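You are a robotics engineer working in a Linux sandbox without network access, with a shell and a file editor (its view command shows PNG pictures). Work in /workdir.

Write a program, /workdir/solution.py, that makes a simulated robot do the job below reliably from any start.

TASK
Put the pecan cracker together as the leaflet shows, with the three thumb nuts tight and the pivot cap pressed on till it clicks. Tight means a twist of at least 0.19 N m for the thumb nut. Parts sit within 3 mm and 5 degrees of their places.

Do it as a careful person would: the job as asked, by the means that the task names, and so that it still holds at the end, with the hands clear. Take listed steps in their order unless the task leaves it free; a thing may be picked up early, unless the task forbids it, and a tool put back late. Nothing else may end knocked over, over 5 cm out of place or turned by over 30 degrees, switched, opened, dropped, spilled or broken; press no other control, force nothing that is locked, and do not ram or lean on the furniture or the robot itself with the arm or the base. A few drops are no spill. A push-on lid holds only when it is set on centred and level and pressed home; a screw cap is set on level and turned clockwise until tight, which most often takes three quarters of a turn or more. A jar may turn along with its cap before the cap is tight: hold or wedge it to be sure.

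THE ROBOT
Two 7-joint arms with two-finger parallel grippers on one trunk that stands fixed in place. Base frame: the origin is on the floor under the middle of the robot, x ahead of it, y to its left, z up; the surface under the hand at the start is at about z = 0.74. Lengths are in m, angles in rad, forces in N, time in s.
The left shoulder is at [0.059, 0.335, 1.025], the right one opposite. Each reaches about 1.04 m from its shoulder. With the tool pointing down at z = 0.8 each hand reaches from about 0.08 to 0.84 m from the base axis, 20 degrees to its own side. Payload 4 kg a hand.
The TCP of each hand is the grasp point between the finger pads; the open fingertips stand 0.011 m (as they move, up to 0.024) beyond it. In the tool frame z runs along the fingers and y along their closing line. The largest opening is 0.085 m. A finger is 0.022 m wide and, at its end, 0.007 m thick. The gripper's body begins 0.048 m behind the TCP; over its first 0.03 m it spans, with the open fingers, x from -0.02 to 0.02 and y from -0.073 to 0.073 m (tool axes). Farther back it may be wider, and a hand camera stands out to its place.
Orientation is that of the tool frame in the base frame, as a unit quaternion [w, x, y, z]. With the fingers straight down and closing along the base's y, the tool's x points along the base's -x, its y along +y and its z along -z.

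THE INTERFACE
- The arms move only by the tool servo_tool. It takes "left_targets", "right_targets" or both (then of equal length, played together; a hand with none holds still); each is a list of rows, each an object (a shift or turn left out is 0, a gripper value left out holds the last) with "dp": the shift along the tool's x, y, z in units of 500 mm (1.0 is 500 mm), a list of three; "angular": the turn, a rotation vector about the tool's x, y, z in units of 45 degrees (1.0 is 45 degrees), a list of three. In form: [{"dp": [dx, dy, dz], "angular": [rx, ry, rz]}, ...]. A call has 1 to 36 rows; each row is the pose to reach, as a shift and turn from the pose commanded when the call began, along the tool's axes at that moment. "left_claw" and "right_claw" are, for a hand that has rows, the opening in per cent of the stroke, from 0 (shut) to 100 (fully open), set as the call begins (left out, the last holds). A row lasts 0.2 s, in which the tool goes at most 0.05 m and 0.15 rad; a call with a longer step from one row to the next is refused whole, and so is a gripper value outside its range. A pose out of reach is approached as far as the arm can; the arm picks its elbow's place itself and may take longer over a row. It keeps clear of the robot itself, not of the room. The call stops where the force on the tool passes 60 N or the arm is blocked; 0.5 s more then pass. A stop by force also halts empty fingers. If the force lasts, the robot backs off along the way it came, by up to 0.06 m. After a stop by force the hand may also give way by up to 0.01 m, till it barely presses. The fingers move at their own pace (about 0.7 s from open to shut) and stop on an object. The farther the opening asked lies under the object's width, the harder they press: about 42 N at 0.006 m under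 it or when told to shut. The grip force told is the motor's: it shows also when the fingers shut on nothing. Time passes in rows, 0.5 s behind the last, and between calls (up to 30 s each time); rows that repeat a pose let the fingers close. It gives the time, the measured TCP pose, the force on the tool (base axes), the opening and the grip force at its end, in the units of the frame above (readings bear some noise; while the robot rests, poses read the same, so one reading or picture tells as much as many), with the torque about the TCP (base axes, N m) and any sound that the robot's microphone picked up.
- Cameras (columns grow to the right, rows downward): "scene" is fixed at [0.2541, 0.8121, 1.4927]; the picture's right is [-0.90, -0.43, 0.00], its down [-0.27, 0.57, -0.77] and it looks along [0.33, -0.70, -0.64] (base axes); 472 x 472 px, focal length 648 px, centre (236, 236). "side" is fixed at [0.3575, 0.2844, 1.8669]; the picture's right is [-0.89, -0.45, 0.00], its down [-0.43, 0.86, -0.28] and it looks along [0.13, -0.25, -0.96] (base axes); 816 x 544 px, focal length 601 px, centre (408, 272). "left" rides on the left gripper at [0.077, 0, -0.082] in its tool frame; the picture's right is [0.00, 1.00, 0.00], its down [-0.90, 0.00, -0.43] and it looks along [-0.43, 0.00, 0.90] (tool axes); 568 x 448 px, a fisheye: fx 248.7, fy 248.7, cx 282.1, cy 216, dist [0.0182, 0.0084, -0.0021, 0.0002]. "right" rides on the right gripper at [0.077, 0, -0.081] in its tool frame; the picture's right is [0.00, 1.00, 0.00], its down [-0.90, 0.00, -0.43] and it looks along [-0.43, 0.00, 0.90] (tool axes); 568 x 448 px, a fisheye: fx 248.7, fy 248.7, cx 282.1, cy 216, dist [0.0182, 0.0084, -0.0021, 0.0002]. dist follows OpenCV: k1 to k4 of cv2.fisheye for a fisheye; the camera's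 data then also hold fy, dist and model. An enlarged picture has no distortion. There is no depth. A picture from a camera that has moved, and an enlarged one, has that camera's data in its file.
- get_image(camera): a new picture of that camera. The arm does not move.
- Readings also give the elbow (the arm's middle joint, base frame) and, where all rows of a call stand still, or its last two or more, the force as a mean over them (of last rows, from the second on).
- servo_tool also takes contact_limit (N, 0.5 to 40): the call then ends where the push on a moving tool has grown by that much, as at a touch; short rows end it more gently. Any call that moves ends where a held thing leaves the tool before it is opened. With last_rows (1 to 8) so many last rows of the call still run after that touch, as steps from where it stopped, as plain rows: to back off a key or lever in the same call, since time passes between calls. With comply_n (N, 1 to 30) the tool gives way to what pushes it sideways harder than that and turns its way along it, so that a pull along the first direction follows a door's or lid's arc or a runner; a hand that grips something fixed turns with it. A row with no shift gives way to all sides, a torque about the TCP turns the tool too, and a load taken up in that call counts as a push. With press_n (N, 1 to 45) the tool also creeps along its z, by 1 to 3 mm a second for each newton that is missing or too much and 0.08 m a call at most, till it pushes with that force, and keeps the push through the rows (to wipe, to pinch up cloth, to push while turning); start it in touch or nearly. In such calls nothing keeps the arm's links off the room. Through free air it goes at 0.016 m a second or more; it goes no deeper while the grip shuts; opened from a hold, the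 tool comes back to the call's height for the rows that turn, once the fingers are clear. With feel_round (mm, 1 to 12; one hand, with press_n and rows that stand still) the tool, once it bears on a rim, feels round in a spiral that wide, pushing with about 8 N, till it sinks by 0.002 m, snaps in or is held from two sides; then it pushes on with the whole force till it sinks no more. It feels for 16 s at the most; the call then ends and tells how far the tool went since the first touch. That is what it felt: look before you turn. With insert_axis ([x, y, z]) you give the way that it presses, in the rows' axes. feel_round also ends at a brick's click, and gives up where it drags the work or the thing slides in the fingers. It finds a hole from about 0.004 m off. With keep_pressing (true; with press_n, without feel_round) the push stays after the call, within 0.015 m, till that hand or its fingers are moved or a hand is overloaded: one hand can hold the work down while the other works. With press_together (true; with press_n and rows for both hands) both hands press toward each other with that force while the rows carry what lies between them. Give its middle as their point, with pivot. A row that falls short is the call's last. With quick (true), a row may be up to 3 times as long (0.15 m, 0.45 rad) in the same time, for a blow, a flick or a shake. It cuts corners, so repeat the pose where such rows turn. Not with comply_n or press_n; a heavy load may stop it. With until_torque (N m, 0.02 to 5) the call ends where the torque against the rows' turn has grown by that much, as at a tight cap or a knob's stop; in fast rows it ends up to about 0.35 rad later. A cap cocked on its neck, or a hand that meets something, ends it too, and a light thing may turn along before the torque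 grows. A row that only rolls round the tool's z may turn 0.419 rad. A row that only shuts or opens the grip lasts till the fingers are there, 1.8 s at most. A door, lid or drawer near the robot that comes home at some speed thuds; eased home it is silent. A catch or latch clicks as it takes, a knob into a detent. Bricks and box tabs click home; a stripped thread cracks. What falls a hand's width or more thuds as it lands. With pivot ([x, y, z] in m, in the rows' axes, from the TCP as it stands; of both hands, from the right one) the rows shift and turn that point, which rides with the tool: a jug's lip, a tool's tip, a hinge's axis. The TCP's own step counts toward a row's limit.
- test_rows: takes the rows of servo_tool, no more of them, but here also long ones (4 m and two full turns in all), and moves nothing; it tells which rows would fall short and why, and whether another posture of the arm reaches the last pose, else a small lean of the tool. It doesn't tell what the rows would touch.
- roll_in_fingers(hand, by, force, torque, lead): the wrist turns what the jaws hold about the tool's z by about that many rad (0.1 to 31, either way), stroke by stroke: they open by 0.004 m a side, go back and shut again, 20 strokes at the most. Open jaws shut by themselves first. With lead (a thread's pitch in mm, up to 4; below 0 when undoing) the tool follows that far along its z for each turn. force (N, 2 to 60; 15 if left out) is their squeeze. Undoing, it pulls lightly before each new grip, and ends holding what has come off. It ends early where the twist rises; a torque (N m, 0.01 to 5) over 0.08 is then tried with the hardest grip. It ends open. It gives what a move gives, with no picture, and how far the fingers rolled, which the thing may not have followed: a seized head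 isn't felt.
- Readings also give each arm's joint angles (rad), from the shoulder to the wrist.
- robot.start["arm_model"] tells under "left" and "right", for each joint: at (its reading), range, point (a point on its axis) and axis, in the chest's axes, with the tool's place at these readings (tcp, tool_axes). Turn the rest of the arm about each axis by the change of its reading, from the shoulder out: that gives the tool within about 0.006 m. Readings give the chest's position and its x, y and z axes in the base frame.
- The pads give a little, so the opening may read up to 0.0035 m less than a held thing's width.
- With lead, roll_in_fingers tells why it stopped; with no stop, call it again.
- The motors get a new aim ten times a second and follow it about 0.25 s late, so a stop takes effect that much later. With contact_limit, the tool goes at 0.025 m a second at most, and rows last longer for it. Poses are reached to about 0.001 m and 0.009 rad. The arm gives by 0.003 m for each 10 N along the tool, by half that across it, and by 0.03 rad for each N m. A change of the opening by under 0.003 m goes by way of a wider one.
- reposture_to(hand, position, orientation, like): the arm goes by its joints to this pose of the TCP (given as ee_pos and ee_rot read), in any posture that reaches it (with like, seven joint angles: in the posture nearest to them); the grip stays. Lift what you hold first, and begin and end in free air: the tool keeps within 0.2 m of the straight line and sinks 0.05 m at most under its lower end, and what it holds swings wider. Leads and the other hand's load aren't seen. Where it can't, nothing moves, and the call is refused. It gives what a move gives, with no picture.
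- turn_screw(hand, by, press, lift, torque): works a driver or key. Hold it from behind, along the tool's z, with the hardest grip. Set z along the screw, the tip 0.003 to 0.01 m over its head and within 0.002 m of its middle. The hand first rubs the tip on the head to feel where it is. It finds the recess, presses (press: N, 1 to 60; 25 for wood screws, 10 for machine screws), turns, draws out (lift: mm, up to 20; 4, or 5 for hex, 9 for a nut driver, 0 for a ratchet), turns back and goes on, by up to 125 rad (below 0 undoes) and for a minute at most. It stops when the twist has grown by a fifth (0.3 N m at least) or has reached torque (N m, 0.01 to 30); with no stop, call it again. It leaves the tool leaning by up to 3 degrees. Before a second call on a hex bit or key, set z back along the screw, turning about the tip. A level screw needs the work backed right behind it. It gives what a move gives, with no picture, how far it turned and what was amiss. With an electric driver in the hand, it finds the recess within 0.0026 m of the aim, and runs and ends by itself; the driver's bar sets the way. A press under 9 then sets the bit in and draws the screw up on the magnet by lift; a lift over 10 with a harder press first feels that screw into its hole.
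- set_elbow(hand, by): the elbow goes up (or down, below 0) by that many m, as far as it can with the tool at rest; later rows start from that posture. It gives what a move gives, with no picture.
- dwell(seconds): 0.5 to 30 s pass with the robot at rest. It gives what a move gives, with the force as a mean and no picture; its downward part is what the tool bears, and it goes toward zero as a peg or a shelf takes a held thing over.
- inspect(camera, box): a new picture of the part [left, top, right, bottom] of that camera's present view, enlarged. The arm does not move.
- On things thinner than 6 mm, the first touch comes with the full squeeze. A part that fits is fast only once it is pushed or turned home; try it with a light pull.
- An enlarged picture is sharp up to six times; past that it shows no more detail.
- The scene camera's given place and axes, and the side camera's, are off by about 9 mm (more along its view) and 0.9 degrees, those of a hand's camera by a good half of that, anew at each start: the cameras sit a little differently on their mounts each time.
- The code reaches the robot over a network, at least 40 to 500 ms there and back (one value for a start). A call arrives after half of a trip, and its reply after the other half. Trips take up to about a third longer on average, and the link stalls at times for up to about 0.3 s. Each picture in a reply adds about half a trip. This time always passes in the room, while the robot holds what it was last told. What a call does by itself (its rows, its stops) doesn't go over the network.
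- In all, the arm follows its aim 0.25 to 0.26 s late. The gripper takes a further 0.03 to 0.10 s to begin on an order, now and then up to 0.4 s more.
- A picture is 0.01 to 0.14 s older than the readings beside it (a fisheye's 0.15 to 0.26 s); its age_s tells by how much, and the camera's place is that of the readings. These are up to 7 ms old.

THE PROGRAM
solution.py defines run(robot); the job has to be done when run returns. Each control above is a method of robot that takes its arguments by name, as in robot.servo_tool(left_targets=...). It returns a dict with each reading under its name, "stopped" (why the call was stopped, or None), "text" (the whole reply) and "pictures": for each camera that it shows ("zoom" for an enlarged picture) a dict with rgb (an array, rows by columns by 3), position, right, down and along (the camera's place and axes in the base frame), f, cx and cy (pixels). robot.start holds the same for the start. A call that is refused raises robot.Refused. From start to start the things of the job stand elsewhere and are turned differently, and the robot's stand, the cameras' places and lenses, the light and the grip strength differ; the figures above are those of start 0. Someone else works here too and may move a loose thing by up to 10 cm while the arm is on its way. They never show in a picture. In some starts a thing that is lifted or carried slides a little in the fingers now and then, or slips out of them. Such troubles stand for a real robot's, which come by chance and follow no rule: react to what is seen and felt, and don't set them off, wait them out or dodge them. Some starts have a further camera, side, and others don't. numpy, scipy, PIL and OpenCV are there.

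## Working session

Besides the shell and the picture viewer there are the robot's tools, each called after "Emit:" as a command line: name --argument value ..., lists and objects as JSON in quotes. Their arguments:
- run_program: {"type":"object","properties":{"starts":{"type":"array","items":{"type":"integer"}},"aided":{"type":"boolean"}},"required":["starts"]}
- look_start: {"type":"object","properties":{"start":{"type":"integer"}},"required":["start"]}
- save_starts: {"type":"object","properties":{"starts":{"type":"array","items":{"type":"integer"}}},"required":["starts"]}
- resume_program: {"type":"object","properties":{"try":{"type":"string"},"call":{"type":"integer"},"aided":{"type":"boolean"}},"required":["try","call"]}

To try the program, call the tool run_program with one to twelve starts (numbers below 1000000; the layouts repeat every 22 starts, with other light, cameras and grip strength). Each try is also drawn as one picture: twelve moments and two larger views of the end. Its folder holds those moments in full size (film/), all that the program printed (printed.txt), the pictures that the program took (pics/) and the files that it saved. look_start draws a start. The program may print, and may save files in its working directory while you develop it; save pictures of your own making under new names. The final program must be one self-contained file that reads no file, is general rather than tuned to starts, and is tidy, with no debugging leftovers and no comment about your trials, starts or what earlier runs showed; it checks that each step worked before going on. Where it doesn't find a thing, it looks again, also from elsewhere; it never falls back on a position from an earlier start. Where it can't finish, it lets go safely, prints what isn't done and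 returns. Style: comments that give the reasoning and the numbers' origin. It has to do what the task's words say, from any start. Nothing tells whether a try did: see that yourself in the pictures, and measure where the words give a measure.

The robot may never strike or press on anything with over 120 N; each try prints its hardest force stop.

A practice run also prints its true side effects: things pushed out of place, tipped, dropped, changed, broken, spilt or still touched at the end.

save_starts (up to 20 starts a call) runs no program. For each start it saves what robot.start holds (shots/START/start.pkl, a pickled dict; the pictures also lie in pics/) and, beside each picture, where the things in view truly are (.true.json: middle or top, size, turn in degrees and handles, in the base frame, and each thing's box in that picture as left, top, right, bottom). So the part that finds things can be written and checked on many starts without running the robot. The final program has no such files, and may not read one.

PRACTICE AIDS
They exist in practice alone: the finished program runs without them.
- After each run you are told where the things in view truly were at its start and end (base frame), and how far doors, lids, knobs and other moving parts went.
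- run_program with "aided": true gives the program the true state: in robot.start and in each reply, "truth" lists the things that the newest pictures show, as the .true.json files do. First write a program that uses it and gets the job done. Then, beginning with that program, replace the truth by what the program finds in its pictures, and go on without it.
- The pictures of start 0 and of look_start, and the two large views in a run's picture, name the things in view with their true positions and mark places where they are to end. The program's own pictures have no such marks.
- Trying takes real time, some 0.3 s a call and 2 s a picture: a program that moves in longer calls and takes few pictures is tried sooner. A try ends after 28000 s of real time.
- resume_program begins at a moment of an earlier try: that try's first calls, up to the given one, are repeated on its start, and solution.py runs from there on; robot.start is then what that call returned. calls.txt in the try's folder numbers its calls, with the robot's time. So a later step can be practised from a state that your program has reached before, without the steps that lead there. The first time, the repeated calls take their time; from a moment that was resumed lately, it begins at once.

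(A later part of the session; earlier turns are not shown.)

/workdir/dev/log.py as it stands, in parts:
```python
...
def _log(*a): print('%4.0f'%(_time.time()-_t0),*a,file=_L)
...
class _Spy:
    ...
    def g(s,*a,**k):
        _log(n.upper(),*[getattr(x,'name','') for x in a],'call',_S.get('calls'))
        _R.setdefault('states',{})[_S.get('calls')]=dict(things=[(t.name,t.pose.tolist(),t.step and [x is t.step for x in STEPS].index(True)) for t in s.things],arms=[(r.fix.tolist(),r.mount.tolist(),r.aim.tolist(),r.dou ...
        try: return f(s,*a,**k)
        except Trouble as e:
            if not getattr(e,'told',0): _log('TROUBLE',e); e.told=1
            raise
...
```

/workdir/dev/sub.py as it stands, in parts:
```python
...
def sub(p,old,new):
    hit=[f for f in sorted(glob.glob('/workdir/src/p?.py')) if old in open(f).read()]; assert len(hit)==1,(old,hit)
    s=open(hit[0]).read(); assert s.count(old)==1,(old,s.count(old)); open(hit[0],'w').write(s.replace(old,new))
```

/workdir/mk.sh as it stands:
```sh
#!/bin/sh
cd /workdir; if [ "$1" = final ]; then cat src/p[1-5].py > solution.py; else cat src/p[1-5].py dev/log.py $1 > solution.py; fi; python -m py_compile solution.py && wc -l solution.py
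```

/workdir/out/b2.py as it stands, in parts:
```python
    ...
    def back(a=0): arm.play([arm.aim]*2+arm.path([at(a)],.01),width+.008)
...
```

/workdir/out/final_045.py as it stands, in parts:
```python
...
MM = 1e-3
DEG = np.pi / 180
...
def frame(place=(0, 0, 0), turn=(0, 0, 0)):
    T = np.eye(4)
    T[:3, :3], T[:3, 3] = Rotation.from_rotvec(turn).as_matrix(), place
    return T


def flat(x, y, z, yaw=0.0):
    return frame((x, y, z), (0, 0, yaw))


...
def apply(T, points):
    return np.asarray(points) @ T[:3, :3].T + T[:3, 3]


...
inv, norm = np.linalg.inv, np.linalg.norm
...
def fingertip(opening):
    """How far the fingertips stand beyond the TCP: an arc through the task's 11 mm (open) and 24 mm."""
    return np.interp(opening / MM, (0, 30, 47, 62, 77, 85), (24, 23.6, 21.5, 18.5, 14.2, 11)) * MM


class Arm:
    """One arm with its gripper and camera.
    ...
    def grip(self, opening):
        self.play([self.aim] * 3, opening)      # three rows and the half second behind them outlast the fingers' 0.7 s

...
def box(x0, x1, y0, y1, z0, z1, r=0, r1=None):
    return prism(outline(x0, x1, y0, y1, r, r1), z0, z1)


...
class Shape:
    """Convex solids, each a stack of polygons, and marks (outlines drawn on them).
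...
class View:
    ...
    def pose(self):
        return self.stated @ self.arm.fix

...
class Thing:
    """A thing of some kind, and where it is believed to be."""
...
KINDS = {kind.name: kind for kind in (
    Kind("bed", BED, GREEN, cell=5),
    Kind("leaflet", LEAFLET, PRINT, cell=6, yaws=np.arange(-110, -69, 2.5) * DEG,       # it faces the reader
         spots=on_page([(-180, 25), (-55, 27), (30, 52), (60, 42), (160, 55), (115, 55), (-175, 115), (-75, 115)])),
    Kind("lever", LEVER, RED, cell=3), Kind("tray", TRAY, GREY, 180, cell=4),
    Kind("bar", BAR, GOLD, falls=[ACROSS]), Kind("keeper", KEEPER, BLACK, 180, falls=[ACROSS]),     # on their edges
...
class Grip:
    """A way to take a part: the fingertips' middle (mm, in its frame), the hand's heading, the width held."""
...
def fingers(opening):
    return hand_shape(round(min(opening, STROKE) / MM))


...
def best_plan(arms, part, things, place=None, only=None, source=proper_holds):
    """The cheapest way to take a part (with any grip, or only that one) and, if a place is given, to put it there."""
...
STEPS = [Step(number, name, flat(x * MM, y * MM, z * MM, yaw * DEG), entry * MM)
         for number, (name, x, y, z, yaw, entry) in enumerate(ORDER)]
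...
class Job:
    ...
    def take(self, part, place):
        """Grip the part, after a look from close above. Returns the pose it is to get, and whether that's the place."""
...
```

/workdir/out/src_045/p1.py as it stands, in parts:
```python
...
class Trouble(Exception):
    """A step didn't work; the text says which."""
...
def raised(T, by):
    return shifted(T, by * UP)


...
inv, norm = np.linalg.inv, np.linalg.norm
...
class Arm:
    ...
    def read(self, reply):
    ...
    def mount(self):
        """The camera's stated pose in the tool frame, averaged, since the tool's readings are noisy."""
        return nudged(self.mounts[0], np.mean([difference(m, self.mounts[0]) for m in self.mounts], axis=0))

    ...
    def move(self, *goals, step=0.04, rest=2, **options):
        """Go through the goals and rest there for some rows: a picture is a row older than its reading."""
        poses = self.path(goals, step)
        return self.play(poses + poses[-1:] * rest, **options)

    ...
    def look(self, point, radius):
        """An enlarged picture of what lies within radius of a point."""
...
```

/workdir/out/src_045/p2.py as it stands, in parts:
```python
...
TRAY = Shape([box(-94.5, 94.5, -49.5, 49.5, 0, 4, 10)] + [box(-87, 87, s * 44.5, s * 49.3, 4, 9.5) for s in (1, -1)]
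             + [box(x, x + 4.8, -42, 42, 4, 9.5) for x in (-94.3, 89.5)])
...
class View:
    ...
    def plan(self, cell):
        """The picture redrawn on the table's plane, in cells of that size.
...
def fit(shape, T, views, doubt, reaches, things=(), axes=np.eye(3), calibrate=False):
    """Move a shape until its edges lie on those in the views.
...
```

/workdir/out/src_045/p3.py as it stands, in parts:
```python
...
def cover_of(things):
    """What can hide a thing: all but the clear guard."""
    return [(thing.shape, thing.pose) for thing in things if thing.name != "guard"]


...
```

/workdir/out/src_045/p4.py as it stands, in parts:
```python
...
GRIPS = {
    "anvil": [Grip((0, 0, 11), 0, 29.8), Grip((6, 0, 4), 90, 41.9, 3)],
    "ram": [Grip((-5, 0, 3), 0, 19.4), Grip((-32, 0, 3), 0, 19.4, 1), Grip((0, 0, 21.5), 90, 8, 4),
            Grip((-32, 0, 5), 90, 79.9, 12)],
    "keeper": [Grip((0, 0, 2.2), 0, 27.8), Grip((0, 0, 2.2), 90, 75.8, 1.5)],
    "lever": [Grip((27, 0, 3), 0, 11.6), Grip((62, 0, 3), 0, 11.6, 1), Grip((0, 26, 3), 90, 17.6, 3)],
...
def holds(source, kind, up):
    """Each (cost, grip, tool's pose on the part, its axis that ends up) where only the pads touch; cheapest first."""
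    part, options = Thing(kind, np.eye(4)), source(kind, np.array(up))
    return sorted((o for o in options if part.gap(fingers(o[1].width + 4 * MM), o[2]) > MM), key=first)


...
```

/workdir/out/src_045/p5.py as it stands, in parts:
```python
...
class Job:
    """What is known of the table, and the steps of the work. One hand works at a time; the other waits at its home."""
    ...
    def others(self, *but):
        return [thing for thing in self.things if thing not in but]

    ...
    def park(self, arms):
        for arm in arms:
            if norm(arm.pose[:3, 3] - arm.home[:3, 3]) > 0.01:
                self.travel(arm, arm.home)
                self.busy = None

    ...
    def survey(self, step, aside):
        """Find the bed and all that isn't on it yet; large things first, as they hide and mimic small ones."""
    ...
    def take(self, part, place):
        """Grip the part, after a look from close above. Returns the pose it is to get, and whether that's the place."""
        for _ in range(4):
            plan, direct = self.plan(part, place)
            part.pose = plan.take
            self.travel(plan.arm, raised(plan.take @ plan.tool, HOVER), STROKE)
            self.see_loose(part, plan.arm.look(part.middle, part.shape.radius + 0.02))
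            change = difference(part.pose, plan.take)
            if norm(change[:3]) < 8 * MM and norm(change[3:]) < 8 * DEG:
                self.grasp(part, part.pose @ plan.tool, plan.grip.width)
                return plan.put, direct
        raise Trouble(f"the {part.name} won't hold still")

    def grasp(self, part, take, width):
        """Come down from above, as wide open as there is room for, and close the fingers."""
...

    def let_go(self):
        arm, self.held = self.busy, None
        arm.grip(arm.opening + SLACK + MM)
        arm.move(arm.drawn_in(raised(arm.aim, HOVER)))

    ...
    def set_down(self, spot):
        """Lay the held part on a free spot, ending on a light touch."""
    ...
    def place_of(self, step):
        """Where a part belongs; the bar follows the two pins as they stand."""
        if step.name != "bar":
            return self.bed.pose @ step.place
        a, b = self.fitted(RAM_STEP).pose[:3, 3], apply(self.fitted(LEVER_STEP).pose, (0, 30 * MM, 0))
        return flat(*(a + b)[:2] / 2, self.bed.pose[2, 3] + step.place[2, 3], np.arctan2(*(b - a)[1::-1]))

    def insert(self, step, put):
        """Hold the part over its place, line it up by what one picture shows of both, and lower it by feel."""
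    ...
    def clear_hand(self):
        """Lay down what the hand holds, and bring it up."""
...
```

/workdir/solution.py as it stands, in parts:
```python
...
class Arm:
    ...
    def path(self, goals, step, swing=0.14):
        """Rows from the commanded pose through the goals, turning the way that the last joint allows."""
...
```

```bash
cd /workdir && python - <<'E'
from PIL import Image, ImageDraw
import os
fs=['runs/046_start646/pics/%03d_zoom.png'%n for n in (216,221,223,228,234,236)]
W=430
M=Image.new('RGB',(W*3,W*2))
for i,f in enumerate(fs):
    im=Image.open(f).convert('RGB'); im.thumbnail((W,W)); ImageDraw.Draw(im).text((3,3),os.path.basename(f),fill='red')
    M.paste(im,(i%3*W,i//3*W))
M.save('out/m646b.png')
E
sed -n 400,412p solution.py; sed -n 716,790p solution.py; grep -n "^class Thing" -A48 solution.py; grep -n "^NUT\|^CAP" -A2 solution.py; grep -n "^def hand_shape" -A22 solution.py
```

```text
GUARD = Shape([lying(prism(np.array([(22.9, 0), (22.9, 32.7), (15.6, 39.7), (-15.6, 39.7), (-22.9, 32.7), (-22.9, 0)]),
                           -27.3, 27.3))], hollow=Shape([box(-30, 30, -20, 20, -1, 30)]))
NUT = Shape([lathe(0, 0, (12.15, 5.35), (12.15, 15.05)), lathe(0, 0, (7.55, 0), (7.55, 5.35))],
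            [hole(0, 3.2, 15.15), hole(0, 4.35, 0)])
CAP = Shape([lathe(0, 0, (8.4, 0), (10, 3), (10, 11), (7.9, 15.45))], [hole(0, 7.9, 15.45), hole(0, 5.5, 0)])
LEVER = Shape([lathe(0, 0, (12.9, 0), (12.9, 19.6)), box(-8.8, 8.8, -8.8, 38.8, 0, 19.6, 8.7), pin(0, 30),
               box(0, 84.2, -5.8, 5.8, 2, 15),
               lying(lathe(0, 11, (8, 84.2), (9.4, 90), (9.4, 140), (8, 151), (3, 156)))], [hole(0, 5.5, 19.9)])
TRAY = Shape([box(-94.5, 94.5, -49.5, 49.5, 0, 4, 10)] + [box(-87, 87, s * 44.5, s * 49.3, 4, 9.5) for s in (1, -1)]
             + [box(x, x + 4.8, -42, 42, 4, 9.5) for x in (-94.3, 89.5)])


def on_page(points):
        between = inv(self.pose) @ T
        return min(self.shape.gap(apply(between, shape.probes)), shape.gap(apply(inv(between), self.shape.probes)))


KINDS = {kind.name: kind for kind in (
    Kind("bed", BED, GREEN, cell=5),
    Kind("leaflet", LEAFLET, PRINT, cell=6, yaws=np.arange(-110, -69, 2.5) * DEG,       # it faces the reader
         spots=on_page([(-180, 25), (-55, 27), (30, 52), (60, 42), (160, 55), (115, 55), (-175, 115), (-75, 115)])),
    Kind("lever", LEVER, RED, cell=3), Kind("tray", TRAY, GREY, 180, cell=4),
    Kind("bar", BAR, GOLD, falls=[ACROSS]), Kind("keeper", KEEPER, BLACK, 180, falls=[ACROSS]),     # on their edges
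    Kind("ram", RAM, STEEL, falls=[ACROSS, -ACROSS]),
    Kind("anvil", ANVIL, STEEL, falls=[-UP, ACROSS, -ACROSS, AHEAD]),
    Kind("guard", GUARD, CLEAR, 180, falls=[-UP, ACROSS, AHEAD],
         spots=np.array([(x, s * y, z) for x in (-12, 12) for s in (1, -1) for y, z in ((20, 12), (20, 25), (8, 37))])),
    Kind("nut", NUT, GOLD, 0, 1.5, [-UP, AHEAD]), Kind("cap", CAP, BLACK, 0, 1.5, [-UP, AHEAD]))}


def cover_of(things):
    """What can hide a thing: all but the clear guard."""
    return [(thing.shape, thing.pose) for thing in things if thing.name != "guard"]


def floor_at(point, things):
    """How high over the table a small thing would lie here: in the tray, or on the bed's slab."""
    for thing in things:
        if thing.name in ("tray", "bed") and thing.shape.hides(
                apply(inv(thing.pose), point + UP), apply(inv(thing.pose), [(*point[:2], TABLE)]))[0]:
            return thing.shape.solids[0][..., 2].max() * MM
    return 0.0


def trust(kind, T, misses):
    """A place counts for less each time that the hand went there in vain (misses): it may be a mere likeness."""
    return 0.7 ** sum(norm(apply(T, kind.shape.middle) - miss) < 0.015 for miss in misses)


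def matches(kind, views, others, rest, reaches, misses):
    """Yields (score, pose) for the likeliest few places of a kind lying so, where no other thing is."""
    cover, tried = cover_of(others), []
    large = [(shape, T) for shape, T in cover if shape.radius > 0.12]
    for score, T, eye in sorted((c for view in views for c in kind.search(view, large, rest)), key=first, reverse=True):
        if score < 0.3 or len(tried) == 5:
            return
        middle = apply(T, kind.shape.middle)
        T = shifted(T, (eye - middle) * floor_at(middle, others) / (eye - middle)[2])       # along the line of sight
        if any(kind.apart(T, other) < (4 * kind.cell,) for other in tried) or any(
                thing.gap(kind.shape, T) < -4 * MM or norm(thing.middle - apply(T, kind.shape.middle)) < 12 * MM
                for thing in others if thing.name != "tray"):
            continue
        tried.append(T)
        score, T = kind.settle(T, views, cover, reaches)
        score *= trust(kind, T, misses)
        yield score, T
        if score > 0.85:
            return


def find(kind, views, others, fallen=False, misses=()):
    """The best match for a kind as (score, pose), or None. Unless it may have fallen, it's taken to be upright.

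    A true match scores from about 0.55 up, so 0.4 leaves room for shade and for what hides it in part.
    """
    reaches = [kind.cell / MM * k for k in (2.5, 1.5, 1)] + [1.5] + [0.8] * fallen        # its sides differ in details
    rests = kind.rests if fallen else kind.rests[:1]
    found = [match for rest in rests for match in matches(kind, views, others, rest, reaches, misses)]
    return best_of(*(match for match in found if match[0] > 0.4))


def find_propped(kind, views, others, misses):
    """Like find(), for a fallen part that may lie on other things or lean on them; it takes views from all round.

    The likeliest places are tried at several heights along the line of sight, and the best of those at several leans.
    So free a fit also finds likenesses: they score under 0.6 as a rule, or else lie sunk in another thing.
    """
    cover, found = cover_of(others), []
695:class Thing:
696-    """A thing of some kind, and where it is believed to be."""
697-
698-    def __init__(self, kind, pose):
699-        self.kind, self.name, self.shape, self.pose = kind, kind.name, kind.shape, pose
700-        self.step = None        # once it sits on the bed, the leaflet's step that put it there
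701-
702-    @property
703-    def middle(self):
704-        return apply(self.pose, self.shape.middle)
705-
706-    @property
707-    def side_up(self):
708-        return tuple(max((rest[2, :3] for rest in self.kind.rests), key=self.pose[2, :3].dot).round())
709-
710-    def gap(self, shape, T):
711-        """The room between this thing and another shape, if under 3 cm; below 0 they overlap."""
712-        ours, theirs = apply(self.pose, self.shape.corners), apply(T, shape.corners)
713-        apart = np.maximum(ours.min(0) - theirs.max(0), theirs.min(0) - ours.max(0)).max()
714-        if apart > 0.03:
715-            return apart
716-        between = inv(self.pose) @ T
717-        return min(self.shape.gap(apply(between, shape.probes)), shape.gap(apply(inv(between), self.shape.probes)))
718-
719-
720-KINDS = {kind.name: kind for kind in (
721-    Kind("bed", BED, GREEN, cell=5),
722-    Kind("leaflet", LEAFLET, PRINT, cell=6, yaws=np.arange(-110, -69, 2.5) * DEG,       # it faces the reader
723-         spots=on_page([(-180, 25), (-55, 27), (30, 52), (60, 42), (160, 55), (115, 55), (-175, 115), (-75, 115)])),
724-    Kind("lever", LEVER, RED, cell=3), Kind("tray", TRAY, GREY, 180, cell=4),
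725-    Kind("bar", BAR, GOLD, falls=[ACROSS]), Kind("keeper", KEEPER, BLACK, 180, falls=[ACROSS]),     # on their edges
726-    Kind("ram", RAM, STEEL, falls=[ACROSS, -ACROSS]),
727-    Kind("anvil", ANVIL, STEEL, falls=[-UP, ACROSS, -ACROSS, AHEAD]),
728-    Kind("guard", GUARD, CLEAR, 180, falls=[-UP, ACROSS, AHEAD],
729-         spots=np.array([(x, s * y, z) for x in (-12, 12) for s in (1, -1) for y, z in ((20, 12), (20, 25), (8, 37))])),
730-    Kind("nut", NUT, GOLD, 0, 1.5, [-UP, AHEAD]), Kind("cap", CAP, BLACK, 0, 1.5, [-UP, AHEAD]))}
731-
732-
733-def cover_of(things):
734-    """What can hide a thing: all but the clear guard."""
735-    return [(thing.shape, thing.pose) for thing in things if thing.name != "guard"]
736-
737-
738-def floor_at(point, things):
739-    """How high over the table a small thing would lie here: in the tray, or on the bed's slab."""
740-    for thing in things:
741-        if thing.name in ("tray", "bed") and thing.shape.hides(
742-                apply(inv(thing.pose), point + UP), apply(inv(thing.pose), [(*point[:2], TABLE)]))[0]:
743-            return thing.shape.solids[0][..., 2].max() * MM
402:NUT = Shape([lathe(0, 0, (12.15, 5.35), (12.15, 15.05)), lathe(0, 0, (7.55, 0), (7.55, 5.35))],
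403-            [hole(0, 3.2, 15.15), hole(0, 4.35, 0)])
404:CAP = Shape([lathe(0, 0, (8.4, 0), (10, 3), (10, 11), (7.9, 15.45))], [hole(0, 7.9, 15.45), hole(0, 5.5, 0)])
405-LEVER = Shape([lathe(0, 0, (12.9, 0), (12.9, 19.6)), box(-8.8, 8.8, -8.8, 38.8, 0, 19.6, 8.7), pin(0, 30),
406-               box(0, 84.2, -5.8, 5.8, 2, 15),
379:def hand_shape(opening, whole=True):
380-    """The gripper at an opening (whole mm) in the tool frame; else its fingers alone, as its camera sees them."""
381-    tip, half = fingertip(opening * MM) / MM, opening / 2
382-    solids = [box(-20, 20, -half - 31, half + 31, -78, -48)]
383-    for s in 1, -1:
384-        solids += [box(-11, 11, s * half, s * (half + 7), tip - 37.5, tip),
385-                   np.array([level(outline(-11, 11, s * half, s * (half + out)), z)
386-                             for out, z in ((31, -48), (14, tip - 12))])]
387-    if whole:
388-        solids += [box(-40, 40, -40, 40, -300, -78), box(40, 100, -45, 45, -120, -72)]
389-    return Shape(solids, step=3)
390-
391-
392-LABEL = Shape([box(-129.25, -38.85, -49.2, -32.85, 13.8, 14.3)])       # on the bed
393-BED = bed_shape()
394-SLAB = Shape(BED.solids[:1], step=3)
395-ANVIL = Shape([box(-14.8, 14.8, -14.9, 14.9, -0.3, 25.5, 0.9), lying(lathe(0, 10.1, (9.1, 14.8), (9.1, 26.9)))],
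396-              [hole(0, 3.9, 25.5), hole(0, 3.9, 0)])
397-RAM = Shape([box(-59.7, 8.1, -9.8, 9.8, 0.2, 19.3), lying(lathe(0, 9.75, (8.9, -71.8), (8.9, -59.7))), pin(0, 0)])
398-KEEPER = Shape([box(-38, 38, -13.8, 13.8, 0, 9.3, 2.9)], [hole(x, 3.8, z) for x in (-28, 28) for z in (0, 9.6)])
399-BAR = Shape([box(-39.9, 39.7, -9.35, 9.35, 0, 9.45, 4.5, 9.3)], [hole(x, 4.7, z) for x in (-30, 30) for z in (0, 10)])
400-GUARD = Shape([lying(prism(np.array([(22.9, 0), (22.9, 32.7), (15.6, 39.7), (-15.6, 39.7), (-22.9, 32.7), (-22.9, 0)]),
401-                           -27.3, 27.3))], hollow=Shape([box(-30, 30, -20, 20, -1, 30)]))
```

View /workdir/out/m646b.png

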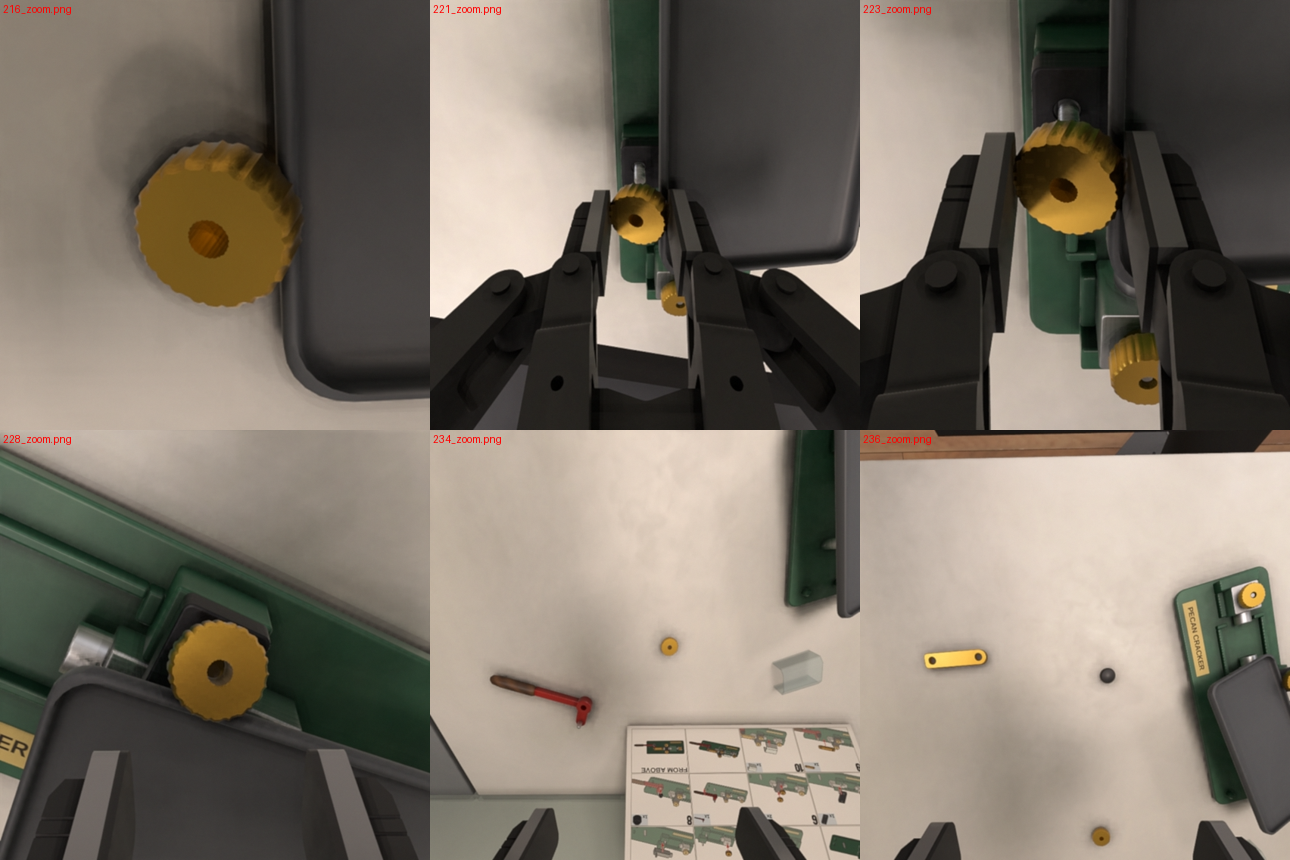

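```bash
cd /workdir && grep -n "def alike" -A10 solution.py; grep -n "^class Shape" -A62 solution.py | head -100; sed -n 372,380p solution.py; cat dev/sub.py; cat out/drops2.py | head -60; ls dev
```

```text
672:    def alike(self, T):
673-        """The poses in which it looks the same as in T, with the same side up."""
674-        if abs(T[2, 2]) < 0.5:
675-            return [T]
676-        return [T @ flat(0, 0, 0, yaw) for yaw in np.arange(0, 6.2, self.period or 20 * DEG)]
677-
678-    def apart(self, A, B):
679-        """The distance and the angle between two of its poses."""
680-        step = difference(A, B)
681-        count = 2 * np.pi / self.period if self.period else 0
682-        turn = wrap(lean_and_yaw(inv(B) @ A)[1] * count) / max(count, 1)
290:class Shape:
291-    """Convex solids, each a stack of polygons, and marks (outlines drawn on them).
292-
293-    It keeps their faces as planes, and points along their edges with the normals of the two faces there.
294-    There are no edges where solids join, nor within a hollow (a shape too).
295-    """
296-
297-    def __init__(self, solids, marks=(), hollow=None, step=1.5):
298-        self.solids, self.marks, self.hollow, self.step, self.planes = solids, marks, hollow, step * MM, []
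299-        edges = []      # start, end, the two normals, the solid's number
300-        for k, s in enumerate(solids):
301-            after, corners = np.roll(s, -1, 1), s.shape[1]
302-            sides = unit(np.cross(after[1:] - s[:-1], s[1:] - after[:-1]))
303-            top = unit(np.cross(s[0], after[0]).sum(0))
304-            faces = np.concatenate([np.tile(-top, (1, corners, 1)), sides, np.tile(top, (1, corners, 1))])
305-            normals = np.vstack([*sides, -top, top])
306-            self.planes.append((normals, (normals * np.vstack([*s[:-1], s[0, 0], s[-1, 0]])).sum(1) * MM))
307-            for group in (s, after, faces[:-1], faces[1:]), (s[:-1], s[1:], np.roll(sides, 1, 1), sides):
308-                edges += [(*e, k) for e in zip(*(g.reshape(-1, 3) for g in group))]
309-        for mark in marks:
310-            face = unit(np.cross(mark, np.roll(mark, -1, 0)).sum(0))
311-            edges += [(a, b, face, 0 * face, -1) for a, b in zip(mark, np.roll(mark, -1, 0))]
312-        a, b, face1, face2, owner = (np.array(column) for column in zip(*edges))
313-        length = norm(b - a, axis=1)
314-        count = np.maximum(1, np.round(length / step)).astype(int)
315-        i = np.repeat(np.arange(len(a)), count)
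316-        along = np.concatenate([(np.arange(n) + 0.5) / n for n in count])
317-        points = (a[i] + (b - a)[i] * along[:, None]) * MM
318-        keep = np.ones(len(i), bool)
319-        for k, (normals, offsets) in enumerate(self.planes + (hollow.planes if hollow else [])):
320-            keep &= ((points @ normals.T - offsets).max(1) > 0.1 * MM) | (owner[i] == k) | (owner[i] < 0)
321-        i, self.points = i[keep], points[keep]
322-        self.tangents, self.weights = unit(b - a)[i], (length / count)[i] / step
323-        self.face1, self.face2 = face1[i], face2[i]
324-        self.sharp = (self.face1 * self.face2).sum(1) < 0.85      # else a facet of a round surface
325-        self.middle = (self.points.min(0) + self.points.max(0)) / 2
326-        self.radius = norm(self.points - self.middle, axis=1).max()
327-        self.corners = np.vstack([s.reshape(-1, 3) for s in solids]) * MM
328-        self.probes = np.vstack([self.points[::2], [s.mean((0, 1)) * MM for s in solids]])      # to test for overlap
329-
330-    def laid(self, up):
331-        """The pose in which it lies on z = 0 (to the whole mm), with that axis up and its middle over the origin."""
332-        T = frame(turn=np.cross(up, UP) * np.pi / 2 + (np.pi * (up[2] < 0), 0, 0))
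333-        return shifted(T, -np.r_[apply(T, self.middle)[:2], apply(T, self.corners)[:, 2].min().round(3)])
334-
335-    def facing(self, eye):
336-        """Of each edge point, how many of its two faces are turned to the eye; with one it is an outline."""
337-        return sum((eye @ n.T > (self.points * n).sum(1)).astype(int) for n in (self.face1, self.face2))
338-
339-    def hides(self, eye, points, margin=-0.15 * MM):
340-        hidden = np.zeros(len(points), bool)
341-        for normals, offsets in self.planes:      # clip the line of sight against each solid
342-            a, b = points @ normals.T - offsets - margin, eye @ normals.T - offsets - margin
343-            t = a / np.where(a == b, 1, a - b)
344-            hidden |= np.where(a > 0, np.where(b > 0, 2, t), 0).max(1) < np.where((a <= 0) & (b > 0), t, 1).min(1)
345-        return hidden
346-
347-    def gap(self, points):
348-        """How far the nearest of the points lies outside (near corners somewhat less)."""
349-        return min((points @ normals.T - offsets).max(1).min() for normals, offsets in self.planes)
350-
351-
352-# All sizes below were measured in enlarged pictures of the parts, taken from several sides.

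def hole(x, r, z):
    """The rim of a hole; at z = 0 it faces down."""
    return level(ring(x, 0, r), z)[::1 if z else -1]


@functools.cache
def hand_shape(opening, whole=True):
    """The gripper at an opening (whole mm) in the tool frame; else its fingers alone, as its camera sees them."""
import glob
def sub(p,old,new):
    hit=[f for f in sorted(glob.glob('/workdir/src/p?.py')) if old in open(f).read()]; assert len(hit)==1,(old,hit)
    s=open(hit[0]).read(); assert s.count(old)==1,(old,s.count(old)); open(hit[0],'w').write(s.replace(old,new))

_run1=_run
def _run(robot):
    if not robot.start.get('truth'): return _run1(robot)
    rng=np.random.default_rng(int(abs(robot.start['left_ee_pos'][0])*1e4)); done=set(); ins=Job.insert
    def insert(job,step,put):
        if step.number in done or step.number==5: return ins(job,step,put)
        done.add(step.number); arm,part=job.busy,job.held.part
        a=rng.uniform(0,2*np.pi); r=0.06*np.sqrt(rng.uniform()); b=arm.pose[:3,3]-put[:3,3]; b=unit(b*(1,1,0))
        T=arm.drawn_in(shifted(put,(r*np.cos(a),r*np.sin(a),0.072-step.place[2,3]))@inv(job.held.hold))
        job.travel(arm,arm.drawn_in(shifted(T,0.02*b)))
        _log('DROP',step.name)
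        job.move(arm.drawn_in(shifted(T,-0.01*b)),step=0.02,opening=min(STROKE,arm.opening+0.012))
        job.held,job.dropped[part.name]=None,part.middle
        raise Trouble(f'(rig) dropped the {part.name}')
    Job.insert=insert
    lr=Job.look_round
    def look_round(job,kind,point):
        r=lr(job,kind,point); _log('ROUND',kind.name,r and ('%.2f'%r[0],apply(inv(job.bed.pose),apply(r[1],kind.shape.middle))*1e3,r[1][2,:3]),[(apply(inv(job.bed.pose),t['centre']).round(3)*1e3,t.get('tilt')) for t in _S['truth'] or [] if _KN.get(t['name'].split()[-1],'?')[0]==kind.name]); return r
    Job.look_round=look_round
    _run1(robot)
_run2=run
def run(robot):
    _run2(robot)
    if robot.start.get('truth'): raise SystemError('practice rig')
barm.py
base0.py
capm.py
capm2.py
capv.py
carry.py
chk.py
d0.py
dl.py
e40.py
e41.py
e42.py
e43.py
e44.py
e45.py
e46.py
e47.py
e48.py
e49.py
em.py
exp1.py
geo.py
held.py
held2.py
held3.py
lay.py
lg.sh
log.py
mont.py
off.py
pk.py
reach.py
rect.py
refine.py
resume.py
rl.py
run_a.py
run_s.py
showv.py
slide.py
sub.py
sum.py
sv.py
t1.py
t10.py
t11.py
t12.py
t13.py
t14.py
t15.py
t16.py
t17.py
t18.py
t19.py
t2.py
t20.py
t21.py
t22.py
t23.py
t24.py
t25.py
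t26.py
t27.py
t28.py
t29.py
t3.py
t30.py
t31.py
t32.py
t4.py
t5.py
t6.py
t7.py
t8.py
t9.py
vw.py
```

```bash
cd /workdir && grep -n "^class Arm" -A75 solution.py | head -130; grep -n "^def fit" -A22 solution.py; ls shots | head -50 | tr '\n' ' '
```

```text
108:class Arm:
109-    """One arm with its gripper and camera.
110-
111-    servo_tool counts from the pose last commanded, which no reading tells: the joints move in steps
112-    of 0.1 degrees, so the tool stands up to a millimetre beside it. A Kalman filter over the readings
113-    therefore keeps track of the commanded pose, and moves are worked out from that.
114-    """
115-    NOISE = np.diag([0.5 * MM] * 3 + [0.004] * 3) ** 2
116-
117-    def __init__(self, robot, name):
118-        self.robot, self.name, self.side = robot, name, 1 if name == "left" else -1
119-        points = robot.start["arm_model"][name]["point"]
120-        self.shoulder = np.add(robot.start["chest position"], (*points[0][:2], points[1][2]))
121-        self.stuck = False         # it has fallen short of a pose
122-        # Twisted: its shoulder or wrist may have flipped or its elbow wandered off, so that a joint is near its stop.
123-        self.twisted = np.abs(robot.start[name + "_joint angles"] - POSTURE).max() > 1.2
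124-        self.read(robot.start)
125-        self.aim, self.doubt = self.pose, self.NOISE
126-        self.lens = robot.start["pictures"][name]
127-        self.mounts = [inv(self.pose) @ camera_pose(self.lens)]
128-        self.fix = np.eye(4)       # from the camera's stated pose to its true one
129-        self.calibrated = False
130-        self.home = flat(0.40, 0.45 * self.side, 1.08, 0.7 * self.side) @ DOWN      # clear of the other arm's work
131-        self.shunned = []          # poses that it tried in vain
132-
133-    def read(self, reply):
134-        w, x, y, z = reply[self.name + "_ee_rot"]
135-        self.pose = frame(reply[self.name + "_ee_pos"], Rotation.from_quat((x, y, z, w)).as_rotvec())
136-        self.opening = reply[self.name + "_opening"]
137-        self.force, self.torque = np.array(reply[self.name + "_force"]), np.array(reply[self.name + "_ft_torque"])
138-        self.joints = reply[self.name + "_joint angles"]
139-        self.twisted |= self.joints[5] < 0.3 or self.pose[2, 2] > -0.5      # a nearly straight wrist, a steep lean
140-        self.reply = reply
141-
142-    @property
143-    def mount(self):
144-        """The camera's stated pose in the tool frame, averaged, since the tool's readings are noisy."""
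145-        return nudged(self.mounts[0], np.mean([difference(m, self.mounts[0]) for m in self.mounts], axis=0))
146-
147-    def stretch(self, T):
148-        """The distance from shoulder to wrist with the tool at T."""
149-        return norm(apply(T, (0, 0, -WRIST)) - self.shoulder)
150-
151-    def drawn_in(self, T):
152-        """T, moved level toward the shoulder as far as it takes to reach it."""
153-        out = apply(T, (0, 0, -WRIST)) - self.shoulder
154-        excess = 1 - np.sqrt(REACH ** 2 - out[2] ** 2) / norm(out[:2])
155-        return shifted(T, -max(excess, 0) * out * (1, 1, 0))
156-
157-    def bearing(self, point):
158-        return np.arctan2(*(point - self.shoulder)[1::-1])
159-
160-    def winding(self, T):
161-        """The tool's heading against the arm's direction, in 0..2 pi; the last joint reads about pi less this."""
162-        return self.side * (lean_and_yaw(T @ DOWN)[1] - self.bearing(apply(T, (0, 0, -WRIST)))) % (2 * np.pi)
163-
164-    def path(self, goals, step, swing=0.14):
165-        """Rows from the commanded pose through the goals, turning the way that the last joint allows."""
166-        poses, here = [], self.aim
167-        wound = np.pi - self.joints[6]
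168-        wound += wrap(self.winding(here) - wound)
169-        for goal in goals:
170-            # Near the last joint's stops the elbow swings to help: half a radian outward, hardly inward.
171-            ends = [w for w in self.winding(goal) + np.array([-2, 0, 2]) * np.pi if -0.5 < w < 2 * np.pi - 0.1
172-                    or abs(w - wound) < 0.2]
173-            end = min(ends, key=lambda w: abs(w - wound))
174-            (lean0, yaw0), (lean1, yaw1) = lean_and_yaw(here @ DOWN), lean_and_yaw(goal @ DOWN)
175-            turn = self.side * (end - wound)
176-            turn += wrap(yaw1 - yaw0 - turn)
177-            way = goal[:3, 3] - here[:3, 3]
178-            count = int(np.ceil(max(norm(way) / step, (abs(turn) + norm(lean1 - lean0)) / swing, 1e-6)))
179-            for u in np.arange(1, count + 1) / count:
180-                poses.append(frame(here[:3, 3] + u * way, lean0 + u * (lean1 - lean0))
181-                             @ flat(0, 0, 0, yaw0 + u * turn) @ DOWN)
182-            here, wound = goal, end
183-        return poses
524:def fit(shape, T, views, doubt, reaches, things=(), axes=np.eye(3), calibrate=False):
525-    """Move a shape until its edges lie on those in the views.
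526-
527-    doubt is how far T may be off (mm along, then degrees about the axes); reaches are the ever narrower
528-    search widths (mm). With calibrate, the cameras' mounts are corrected along with it. Returns the pose,
529-    the share of the outline that was found where it should be, and the length of outline seen.
530-    """
531-    start, arms = T, list({view.arm: 0 for view in views}) if calibrate else []
532-    turn = np.kron(np.eye(2), axes)
533-    prior = np.diag(np.r_[np.zeros(6), np.tile(1 / MOUNT_DOUBT, len(arms))] ** 2)
534-    prior[:6, :6] = turn @ np.diag((np.multiply(doubt, [MM] * 3 + [DEG] * 3)) ** -2.0) @ turn.T
535-    for reach in np.multiply(reaches, MM):
536-        rows, found = [], []
537-        for view in views:
538-            e = view.edges(shape, T, things, reach)
539-            if e is None:
540-                continue
541-            local = apply(inv(view.pose), e["points"])
542-            slope = np.c_[e["across"], -(e["across"] * local[:, :2]).sum(1) / local[:, 2]]
543-            base = slope @ view.pose[:3, :3].T
544-            row = np.zeros((len(local), len(prior)))
545-            row[:, :6] = np.c_[base, np.cross(e["points"] - T[:3, 3], base)]
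546-            if calibrate:
0 1 10 11 12 13 14 15 16 17 18 19 2 20 21 22 3 32 38 4 41 421 44 5 500 501 502 503 504 505 506 507 508 509 510 511 512 513 514 515 516 517 518 519 520 521 522 523 524 525 
```

```bash
cd /workdir/dev && cat > e50.py <<'E'
from sub import sub
sub('','''def room(shape, T, things):''','''@functools.cache
def jaws(opening):
    """The space that the pads sweep as they close from an opening (whole mm), in the tool frame."""
    tip = fingertip(opening * MM) / MM
    return Shape([box(-11, 11, -opening / 2, opening / 2, tip - 37.5, tip)], step=3)


def room(shape, T, things):''')
sub('','''    gap = room(hand, T, things)
    if gap < 0.8 * MM or''','''    trays = [thing for thing in things if thing.name == "tray"]     # its thin rim could be pinched along with a part
    gap = min(room(hand, T, things), room(jaws(round(opening / MM)), T, trays))
    if gap < 0.8 * MM or''')
sub('','''    "nut": [Grip((0, 0, 4), 0, 25.4), Grip((0, 0, 8), 0, 25.4, 2.5)],
    "cap": [Grip((0, 0, 3), 0, 20), Grip((0, 0, 7.5), 0, 20, 3)],
''','''    # Held 6 mm off the pads' middle, a round part stands out past their edge, so it can be taken from beside a rim.
    "nut": [Grip((0, 0, 4), 0, 25.4), Grip((0, 0, 8), 0, 25.4, 2.5), *(Grip((x, 0, 4), 0, 25.4, 2) for x in (6, -6))],
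    "cap": [Grip((0, 0, 3), 0, 20), Grip((0, 0, 7.5), 0, 20, 3), *(Grip((x, 0, 3), 0, 20, 2) for x in (6, -6))],
''')
E
python e50.py && cd .. && cat src/p[1-5].py > out/cand2.py && cat > dev/t33.py <<'E'
import sys,pickle,types,time,importlib.util
import numpy as np
def load(p):
    s=importlib.util.spec_from_file_location('m',p); m=importlib.util.module_from_spec(s); s.loader.exec_module(m); return m
st=pickle.load(open('shots/0/start.pkl','rb'))
for p in ('out/final_045.py','out/cand2.py'):
    m=load(p); MM,DEG=m.MM,m.DEG; R=types.SimpleNamespace(start=st); arms=[m.Arm(R,'left'),m.Arm(R,'right')]
    print(p)
    for tag,name,xyz,tr,bed,step in (('646','nut',(.62,-.296,.74),(.577,-.366,-76),(.495,-.074,16),4),('635','cap',(.472,-.259,.744),(.426,-.303,-103),(.65,-.096,-178),7),
        ('644','nut',(.564,-.301,.744),(.555,-.241,-84),(.629,-.004,10),4),('651','nut',(.436,-.23,.744),(.452,-.192,-70),(.502,.176,-9),4),('651','cap',(.491,-.245,.744),(.452,-.192,-70),(.502,.176,-9),7),
        ('652','cap',(.436,-.199,.744),(.469,-.163,-87),(.565,.075,-177),7),('653','nut',(.716,-.088,.744),(.673,-.072,-57),(.518,.205,164),4),('654','cap',(.555,-.326,.744),(.571,-.385,-79),(.726,-.105,-96),7),('643','nut',(.402,-.204,.744),(.425,-.198,-85),(.656,.026,-89),4)):
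        T=m.Thing(m.KINDS['tray'],m.flat(*tr[:2],.74,tr[2]*DEG)); B=m.Thing(m.KINDS['bed'],m.flat(*bed[:2],.74,bed[2]*DEG))
        for yaw in (0,7,14):
            P=m.Thing(m.KINDS[name],m.flat(*xyz,yaw*DEG)); t=time.time()
            pl=m.best_plan(arms,P,[T,B],B.pose@m.STEPS[step].place); loc=m.apply(m.inv(T.pose),xyz)*1e3
            if pl.arm:
                X=pl.take@pl.tool; Y=m.inv(T.pose)@X
                print(tag,name,loc.round(0),'cost %.1f'%pl.cost,pl.grip.tips*1e3,'tilt %.0f'%(np.arccos(-X[2,2].clip(-1,1))/DEG),'line %.0f'%(np.degrees(np.arctan2(Y[1,1],Y[0,1]))%180),'gap %.1f'%(T.gap(m.fingers(pl.grip.width+.01),X)*1e3),'%.1fs'%(time.time()-t))
            else: print(tag,name,loc.round(0),'NONE')
E
python dev/t33.py
```

```text
out/final_045.py
646 nut [-58.  59.   0.] cost 4.6 [0. 0. 8.] tilt 0 line 86 gap 2.5 0.4s
646 nut [-58.  59.   0.] cost 4.5 [0. 0. 8.] tilt 0 line 93 gap 2.7 0.5s
646 nut [-58.  59.   0.] cost 5.0 [0. 0. 8.] tilt 0 line 80 gap 1.4 0.6s
635 cap [-53.  35.   4.] cost 5.1 [0. 0. 3.] tilt 12 line 173 gap 0.9 1.0s
635 cap [-53.  35.   4.] cost 4.9 [0. 0. 3.] tilt 12 line 180 gap 1.2 1.0s
635 cap [-53.  35.   4.] cost 5.1 [0. 0. 3.] tilt 12 line 7 gap 0.9 0.9s
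644 nut [61.  3.  4.] cost 1.4 [0. 0. 4.] tilt 0 line 74 gap 4.7 0.2s
644 nut [61.  3.  4.] cost 1.4 [0. 0. 4.] tilt 0 line 61 gap 4.7 0.1s
644 nut [61.  3.  4.] cost 1.4 [0. 0. 4.] tilt 0 line 68 gap 4.7 0.1s
651 nut [ 30. -28.   4.] cost 2.3 [0. 0. 4.] tilt 0 line 0 gap 4.7 0.3s
651 nut [ 30. -28.   4.] cost 3.1 [0. 0. 4.] tilt 0 line 7 gap 2.3 0.4s
651 nut [ 30. -28.   4.] cost 2.9 [0. 0. 4.] tilt 0 line 174 gap 3.0 0.4s
651 cap [63. 19.  4.] cost 3.2 [0. 0. 3.] tilt 0 line 180 gap 3.1 0.3s
651 cap [63. 19.  4.] cost 3.2 [0. 0. 3.] tilt 0 line 87 gap 3.1 0.3s
651 cap [63. 19.  4.] cost 3.2 [0. 0. 3.] tilt 0 line 94 gap 3.1 0.3s
652 cap [ 34. -35.   4.] cost 5.0 [0. 0. 3.] tilt 12 line 177 gap 1.2 0.5s
652 cap [ 34. -35.   4.] cost 5.1 [0. 0. 3.] tilt 12 line 4 gap 1.2 0.6s
652 cap [ 34. -35.   4.] cost 5.2 [0. 0. 3.] tilt 12 line 171 gap 0.8 0.5s
653 nut [37. 27.  4.] cost 3.3 [0. 0. 4.] tilt 0 line 7 gap 2.9 0.2s
653 nut [37. 27.  4.] cost 3.2 [0. 0. 4.] tilt 0 line 174 gap 3.4 0.2s
653 nut [37. 27.  4.] cost 2.7 [0. 0. 4.] tilt 0 line 1 gap 4.7 0.2s
654 cap [-61.  -4.   4.] cost 1.8 [0. 0. 3.] tilt 0 line 49 gap 3.1 0.3s
654 cap [-61.  -4.   4.] cost 1.8 [0. 0. 3.] tilt 0 line 16 gap 3.1 0.3s
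654 cap [-61.  -4.   4.] cost 1.8 [0. 0. 3.] tilt 0 line 23 gap 3.1 0.3s
643 nut [  4. -23.   4.] cost 2.8 [0. 0. 4.] tilt 0 line 175 gap 4.7 0.3s
643 nut [  4. -23.   4.] cost 2.8 [0. 0. 4.] tilt 0 line 2 gap 4.7 0.3s
643 nut [  4. -23.   4.] cost 2.8 [0. 0. 4.] tilt 0 line 169 gap 4.7 0.3s
out/cand2.py
646 nut [-58.  59.   0.] cost 4.4 [-6.  0.  4.] tilt 0 line 6 gap 1.7 0.9s
646 nut [-58.  59.   0.] cost 4.6 [-6.  0.  4.] tilt 0 line 173 gap 1.1 1.0s
646 nut [-58.  59.   0.] cost 3.4 [-6.  0.  4.] tilt 0 line 180 gap 4.2 0.6s
635 cap [-53.  35.   4.] cost 4.3 [6. 0. 3.] tilt 0 line 173 gap 1.8 1.3s
635 cap [-53.  35.   4.] cost 3.8 [6. 0. 3.] tilt 0 line 180 gap 3.1 1.3s
635 cap [-53.  35.   4.] cost 4.3 [6. 0. 3.] tilt 0 line 7 gap 1.8 1.3s
644 nut [61.  3.  4.] cost 1.4 [0. 0. 4.] tilt 0 line 74 gap 4.7 0.1s
644 nut [61.  3.  4.] cost 1.4 [0. 0. 4.] tilt 0 line 61 gap 4.7 0.1s
644 nut [61.  3.  4.] cost 1.4 [0. 0. 4.] tilt 0 line 68 gap 4.7 0.1s
651 nut [ 30. -28.   4.] cost 2.3 [0. 0. 4.] tilt 0 line 0 gap 4.7 0.4s
651 nut [ 30. -28.   4.] cost 3.1 [0. 0. 4.] tilt 0 line 7 gap 2.3 0.6s
651 nut [ 30. -28.   4.] cost 2.9 [0. 0. 4.] tilt 0 line 174 gap 3.0 0.6s
651 cap [63. 19.  4.] cost 3.2 [0. 0. 3.] tilt 0 line 180 gap 3.1 0.4s
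651 cap [63. 19.  4.] cost 3.2 [0. 0. 3.] tilt 0 line 87 gap 3.1 0.4s
651 cap [63. 19.  4.] cost 3.2 [0. 0. 3.] tilt 0 line 94 gap 3.1 0.5s
652 cap [ 34. -35.   4.] cost 4.2 [-6.  0.  3.] tilt 0 line 177 gap 3.1 0.9s
652 cap [ 34. -35.   4.] cost 4.2 [-6.  0.  3.] tilt 0 line 4 gap 3.0 0.9s
652 cap [ 34. -35.   4.] cost 4.9 [-6.  0.  3.] tilt 0 line 171 gap 1.3 1.1s
653 nut [37. 27.  4.] cost 3.3 [0. 0. 4.] tilt 0 line 7 gap 2.9 0.4s
653 nut [37. 27.  4.] cost 3.2 [0. 0. 4.] tilt 0 line 174 gap 3.4 0.4s
653 nut [37. 27.  4.] cost 2.7 [0. 0. 4.] tilt 0 line 1 gap 4.7 0.3s
654 cap [-61.  -4.   4.] cost 1.8 [0. 0. 3.] tilt 0 line 49 gap 3.1 0.3s
654 cap [-61.  -4.   4.] cost 1.8 [0. 0. 3.] tilt 0 line 16 gap 3.1 0.3s
654 cap [-61.  -4.   4.] cost 1.8 [0. 0. 3.] tilt 0 line 23 gap 3.1 0.3s
643 nut [  4. -23.   4.] cost 2.8 [0. 0. 4.] tilt 0 line 175 gap 4.7 0.6s
643 nut [  4. -23.   4.] cost 2.8 [0. 0. 4.] tilt 0 line 2 gap 4.7 0.4s
643 nut [  4. -23.   4.] cost 2.8 [0. 0. 4.] tilt 0 line 169 gap 4.7 0.5s
```

```bash
cd /workdir/dev && cat > e51.py <<'E'
from sub import sub
sub('','''                self.grasp(part, part.pose @ plan.tool, plan.grip.width)
                return plan.put, direct
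''','''                self.grasp(part, part.pose @ plan.tool, plan.grip.width)
                self.leave_tray()
                return plan.put, direct
''')
sub('','''    def let_go(self):
''','''    def leave_tray(self):
        """Lift a part that lay in or by the tray. If the tray fits the picture better lifted too, put both back."""
        arm, part, down, lift = self.busy, self.held.part, self.busy.aim, 0.03
        for tray in self.things:
            if tray.name == "tray" and tray.gap(part.shape, part.pose) < 0.01:
                self.move(raised(down, lift), step=0.01)
                view, cover = arm.look(part.middle, 0.1), cover_of(self.others(tray))
                stayed, came = (fit(TRAY, raised(tray.pose, z), [view], (3, 3, 1, 2, 2, 3), (4, 2, 1), cover)[1]
                                for z in (0, lift))
                if came > stayed + 0.15:
                    self.move(down, step=2 * MM, contact_limit=5)
                    self.let_go()
                    arm.shunned.append(down)
                    raise Trouble(f"the tray came along with the {part.name}")

    def let_go(self):
''')
E
python e51.py && cd .. && cat > out/rim.py <<'E'

_run1=_run
def _run(robot):
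    if not robot.start.get('truth'): return _run1(robot)
    job=Job(robot); job.survey(STEPS[0],0)
    tray=next(t for t in job.things if t.name=='tray')
    def rim(name):
        return min((t for t in job.things if t.name==name),key=lambda t:abs(tray.gap(t.shape,raised(t.pose,0.0045))))
    nut,cap=rim('nut'),rim('cap'); _log('RIM',[apply(inv(tray.pose),p.middle)*1e3 for p in (nut,cap)])
    def retry(f):
        for k in range(3):
            try: return f()
            except Trouble as e:
                print('Trouble',e); _log('TROUBLE',e); job.clear_hand(); job.survey(STEPS[1] if overhang else STEPS[7],0)
    overhang=abs(apply(inv(tray.pose),nut.middle)[1])>0.05 and tray.gap(nut.shape,nut.pose)<0.004
    if overhang:
        global jaws
        job.mount(STEPS[0])
        def do():
            n=rim('nut'); put,direct=job.take(n,job.place_of(STEPS[1]))
            if not direct:
                job.set_down(put); put,direct=job.take(n,job.place_of(STEPS[1]))
            job.insert(STEPS[1],put); job.let_go(); n.step=STEPS[1]; print('nut set on')
        if OLD(robot):
            keep=jaws; jaws=lambda o:Shape([box(-1,1,-1,1,-80,-70)]); g=GRIPS['nut']; GRIPS['nut']=g[:2]; holds.cache_clear()
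            try: job.take(rim('nut'),job.place_of(STEPS[1])); print('old grip: no alarm'); job.clear_hand()
            except Trouble as e: print('old grip:',e); job.clear_hand()
            jaws=keep; GRIPS['nut']=g; holds.cache_clear(); job.survey(STEPS[1],0)
            tray=next(t for t in job.things if t.name=='tray')
        retry(do)
    else:
        job.mount(STEPS[6]); retry(lambda:(job.mount(STEPS[7]),print('cap on')))
    job.park(job.arms)
def OLD(robot): return robot.start['pictures']['scene']['position'][0].__round__(4)==SCENE
import json as _j
SCENE=None
_run2=run
def run(robot):
    _run2(robot)
    if robot.start.get('truth'): raise SystemError('practice rig')
E
python - <<'E'
import json
j=json.load(open('/workdir/runs/046_start646/pics/000_scene.json')); print(j)
s=open('/workdir/out/rim.py').read()
s=s.replace("def OLD(robot): return robot.start['pictures']['scene']['position'][0].__round__(4)==SCENE\nimport json as _j\nSCENE=None","def OLD(robot): return norm(np.subtract(robot.start['pictures']['scene']['position'],%r))<5e-4"%j['position'])
open('/workdir/out/rim.py','w').write(s)
E
./mk.sh out/rim.py; awk 'length>120{print FILENAME": "FNR": "$0}' src/*.py
```

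```text
{'position': [0.6131, -0.7455, 1.678], 'right': [0.9943, 0.1068, 0.0], 'down': [0.0876, -0.8149, -0.5729], 'along': [-0.0612, 0.5696, -0.8196], 'f': 418.0, 'cx': 236.0, 'cy': 236.0, 'age_s': 0.114}
1775 solution.py
```

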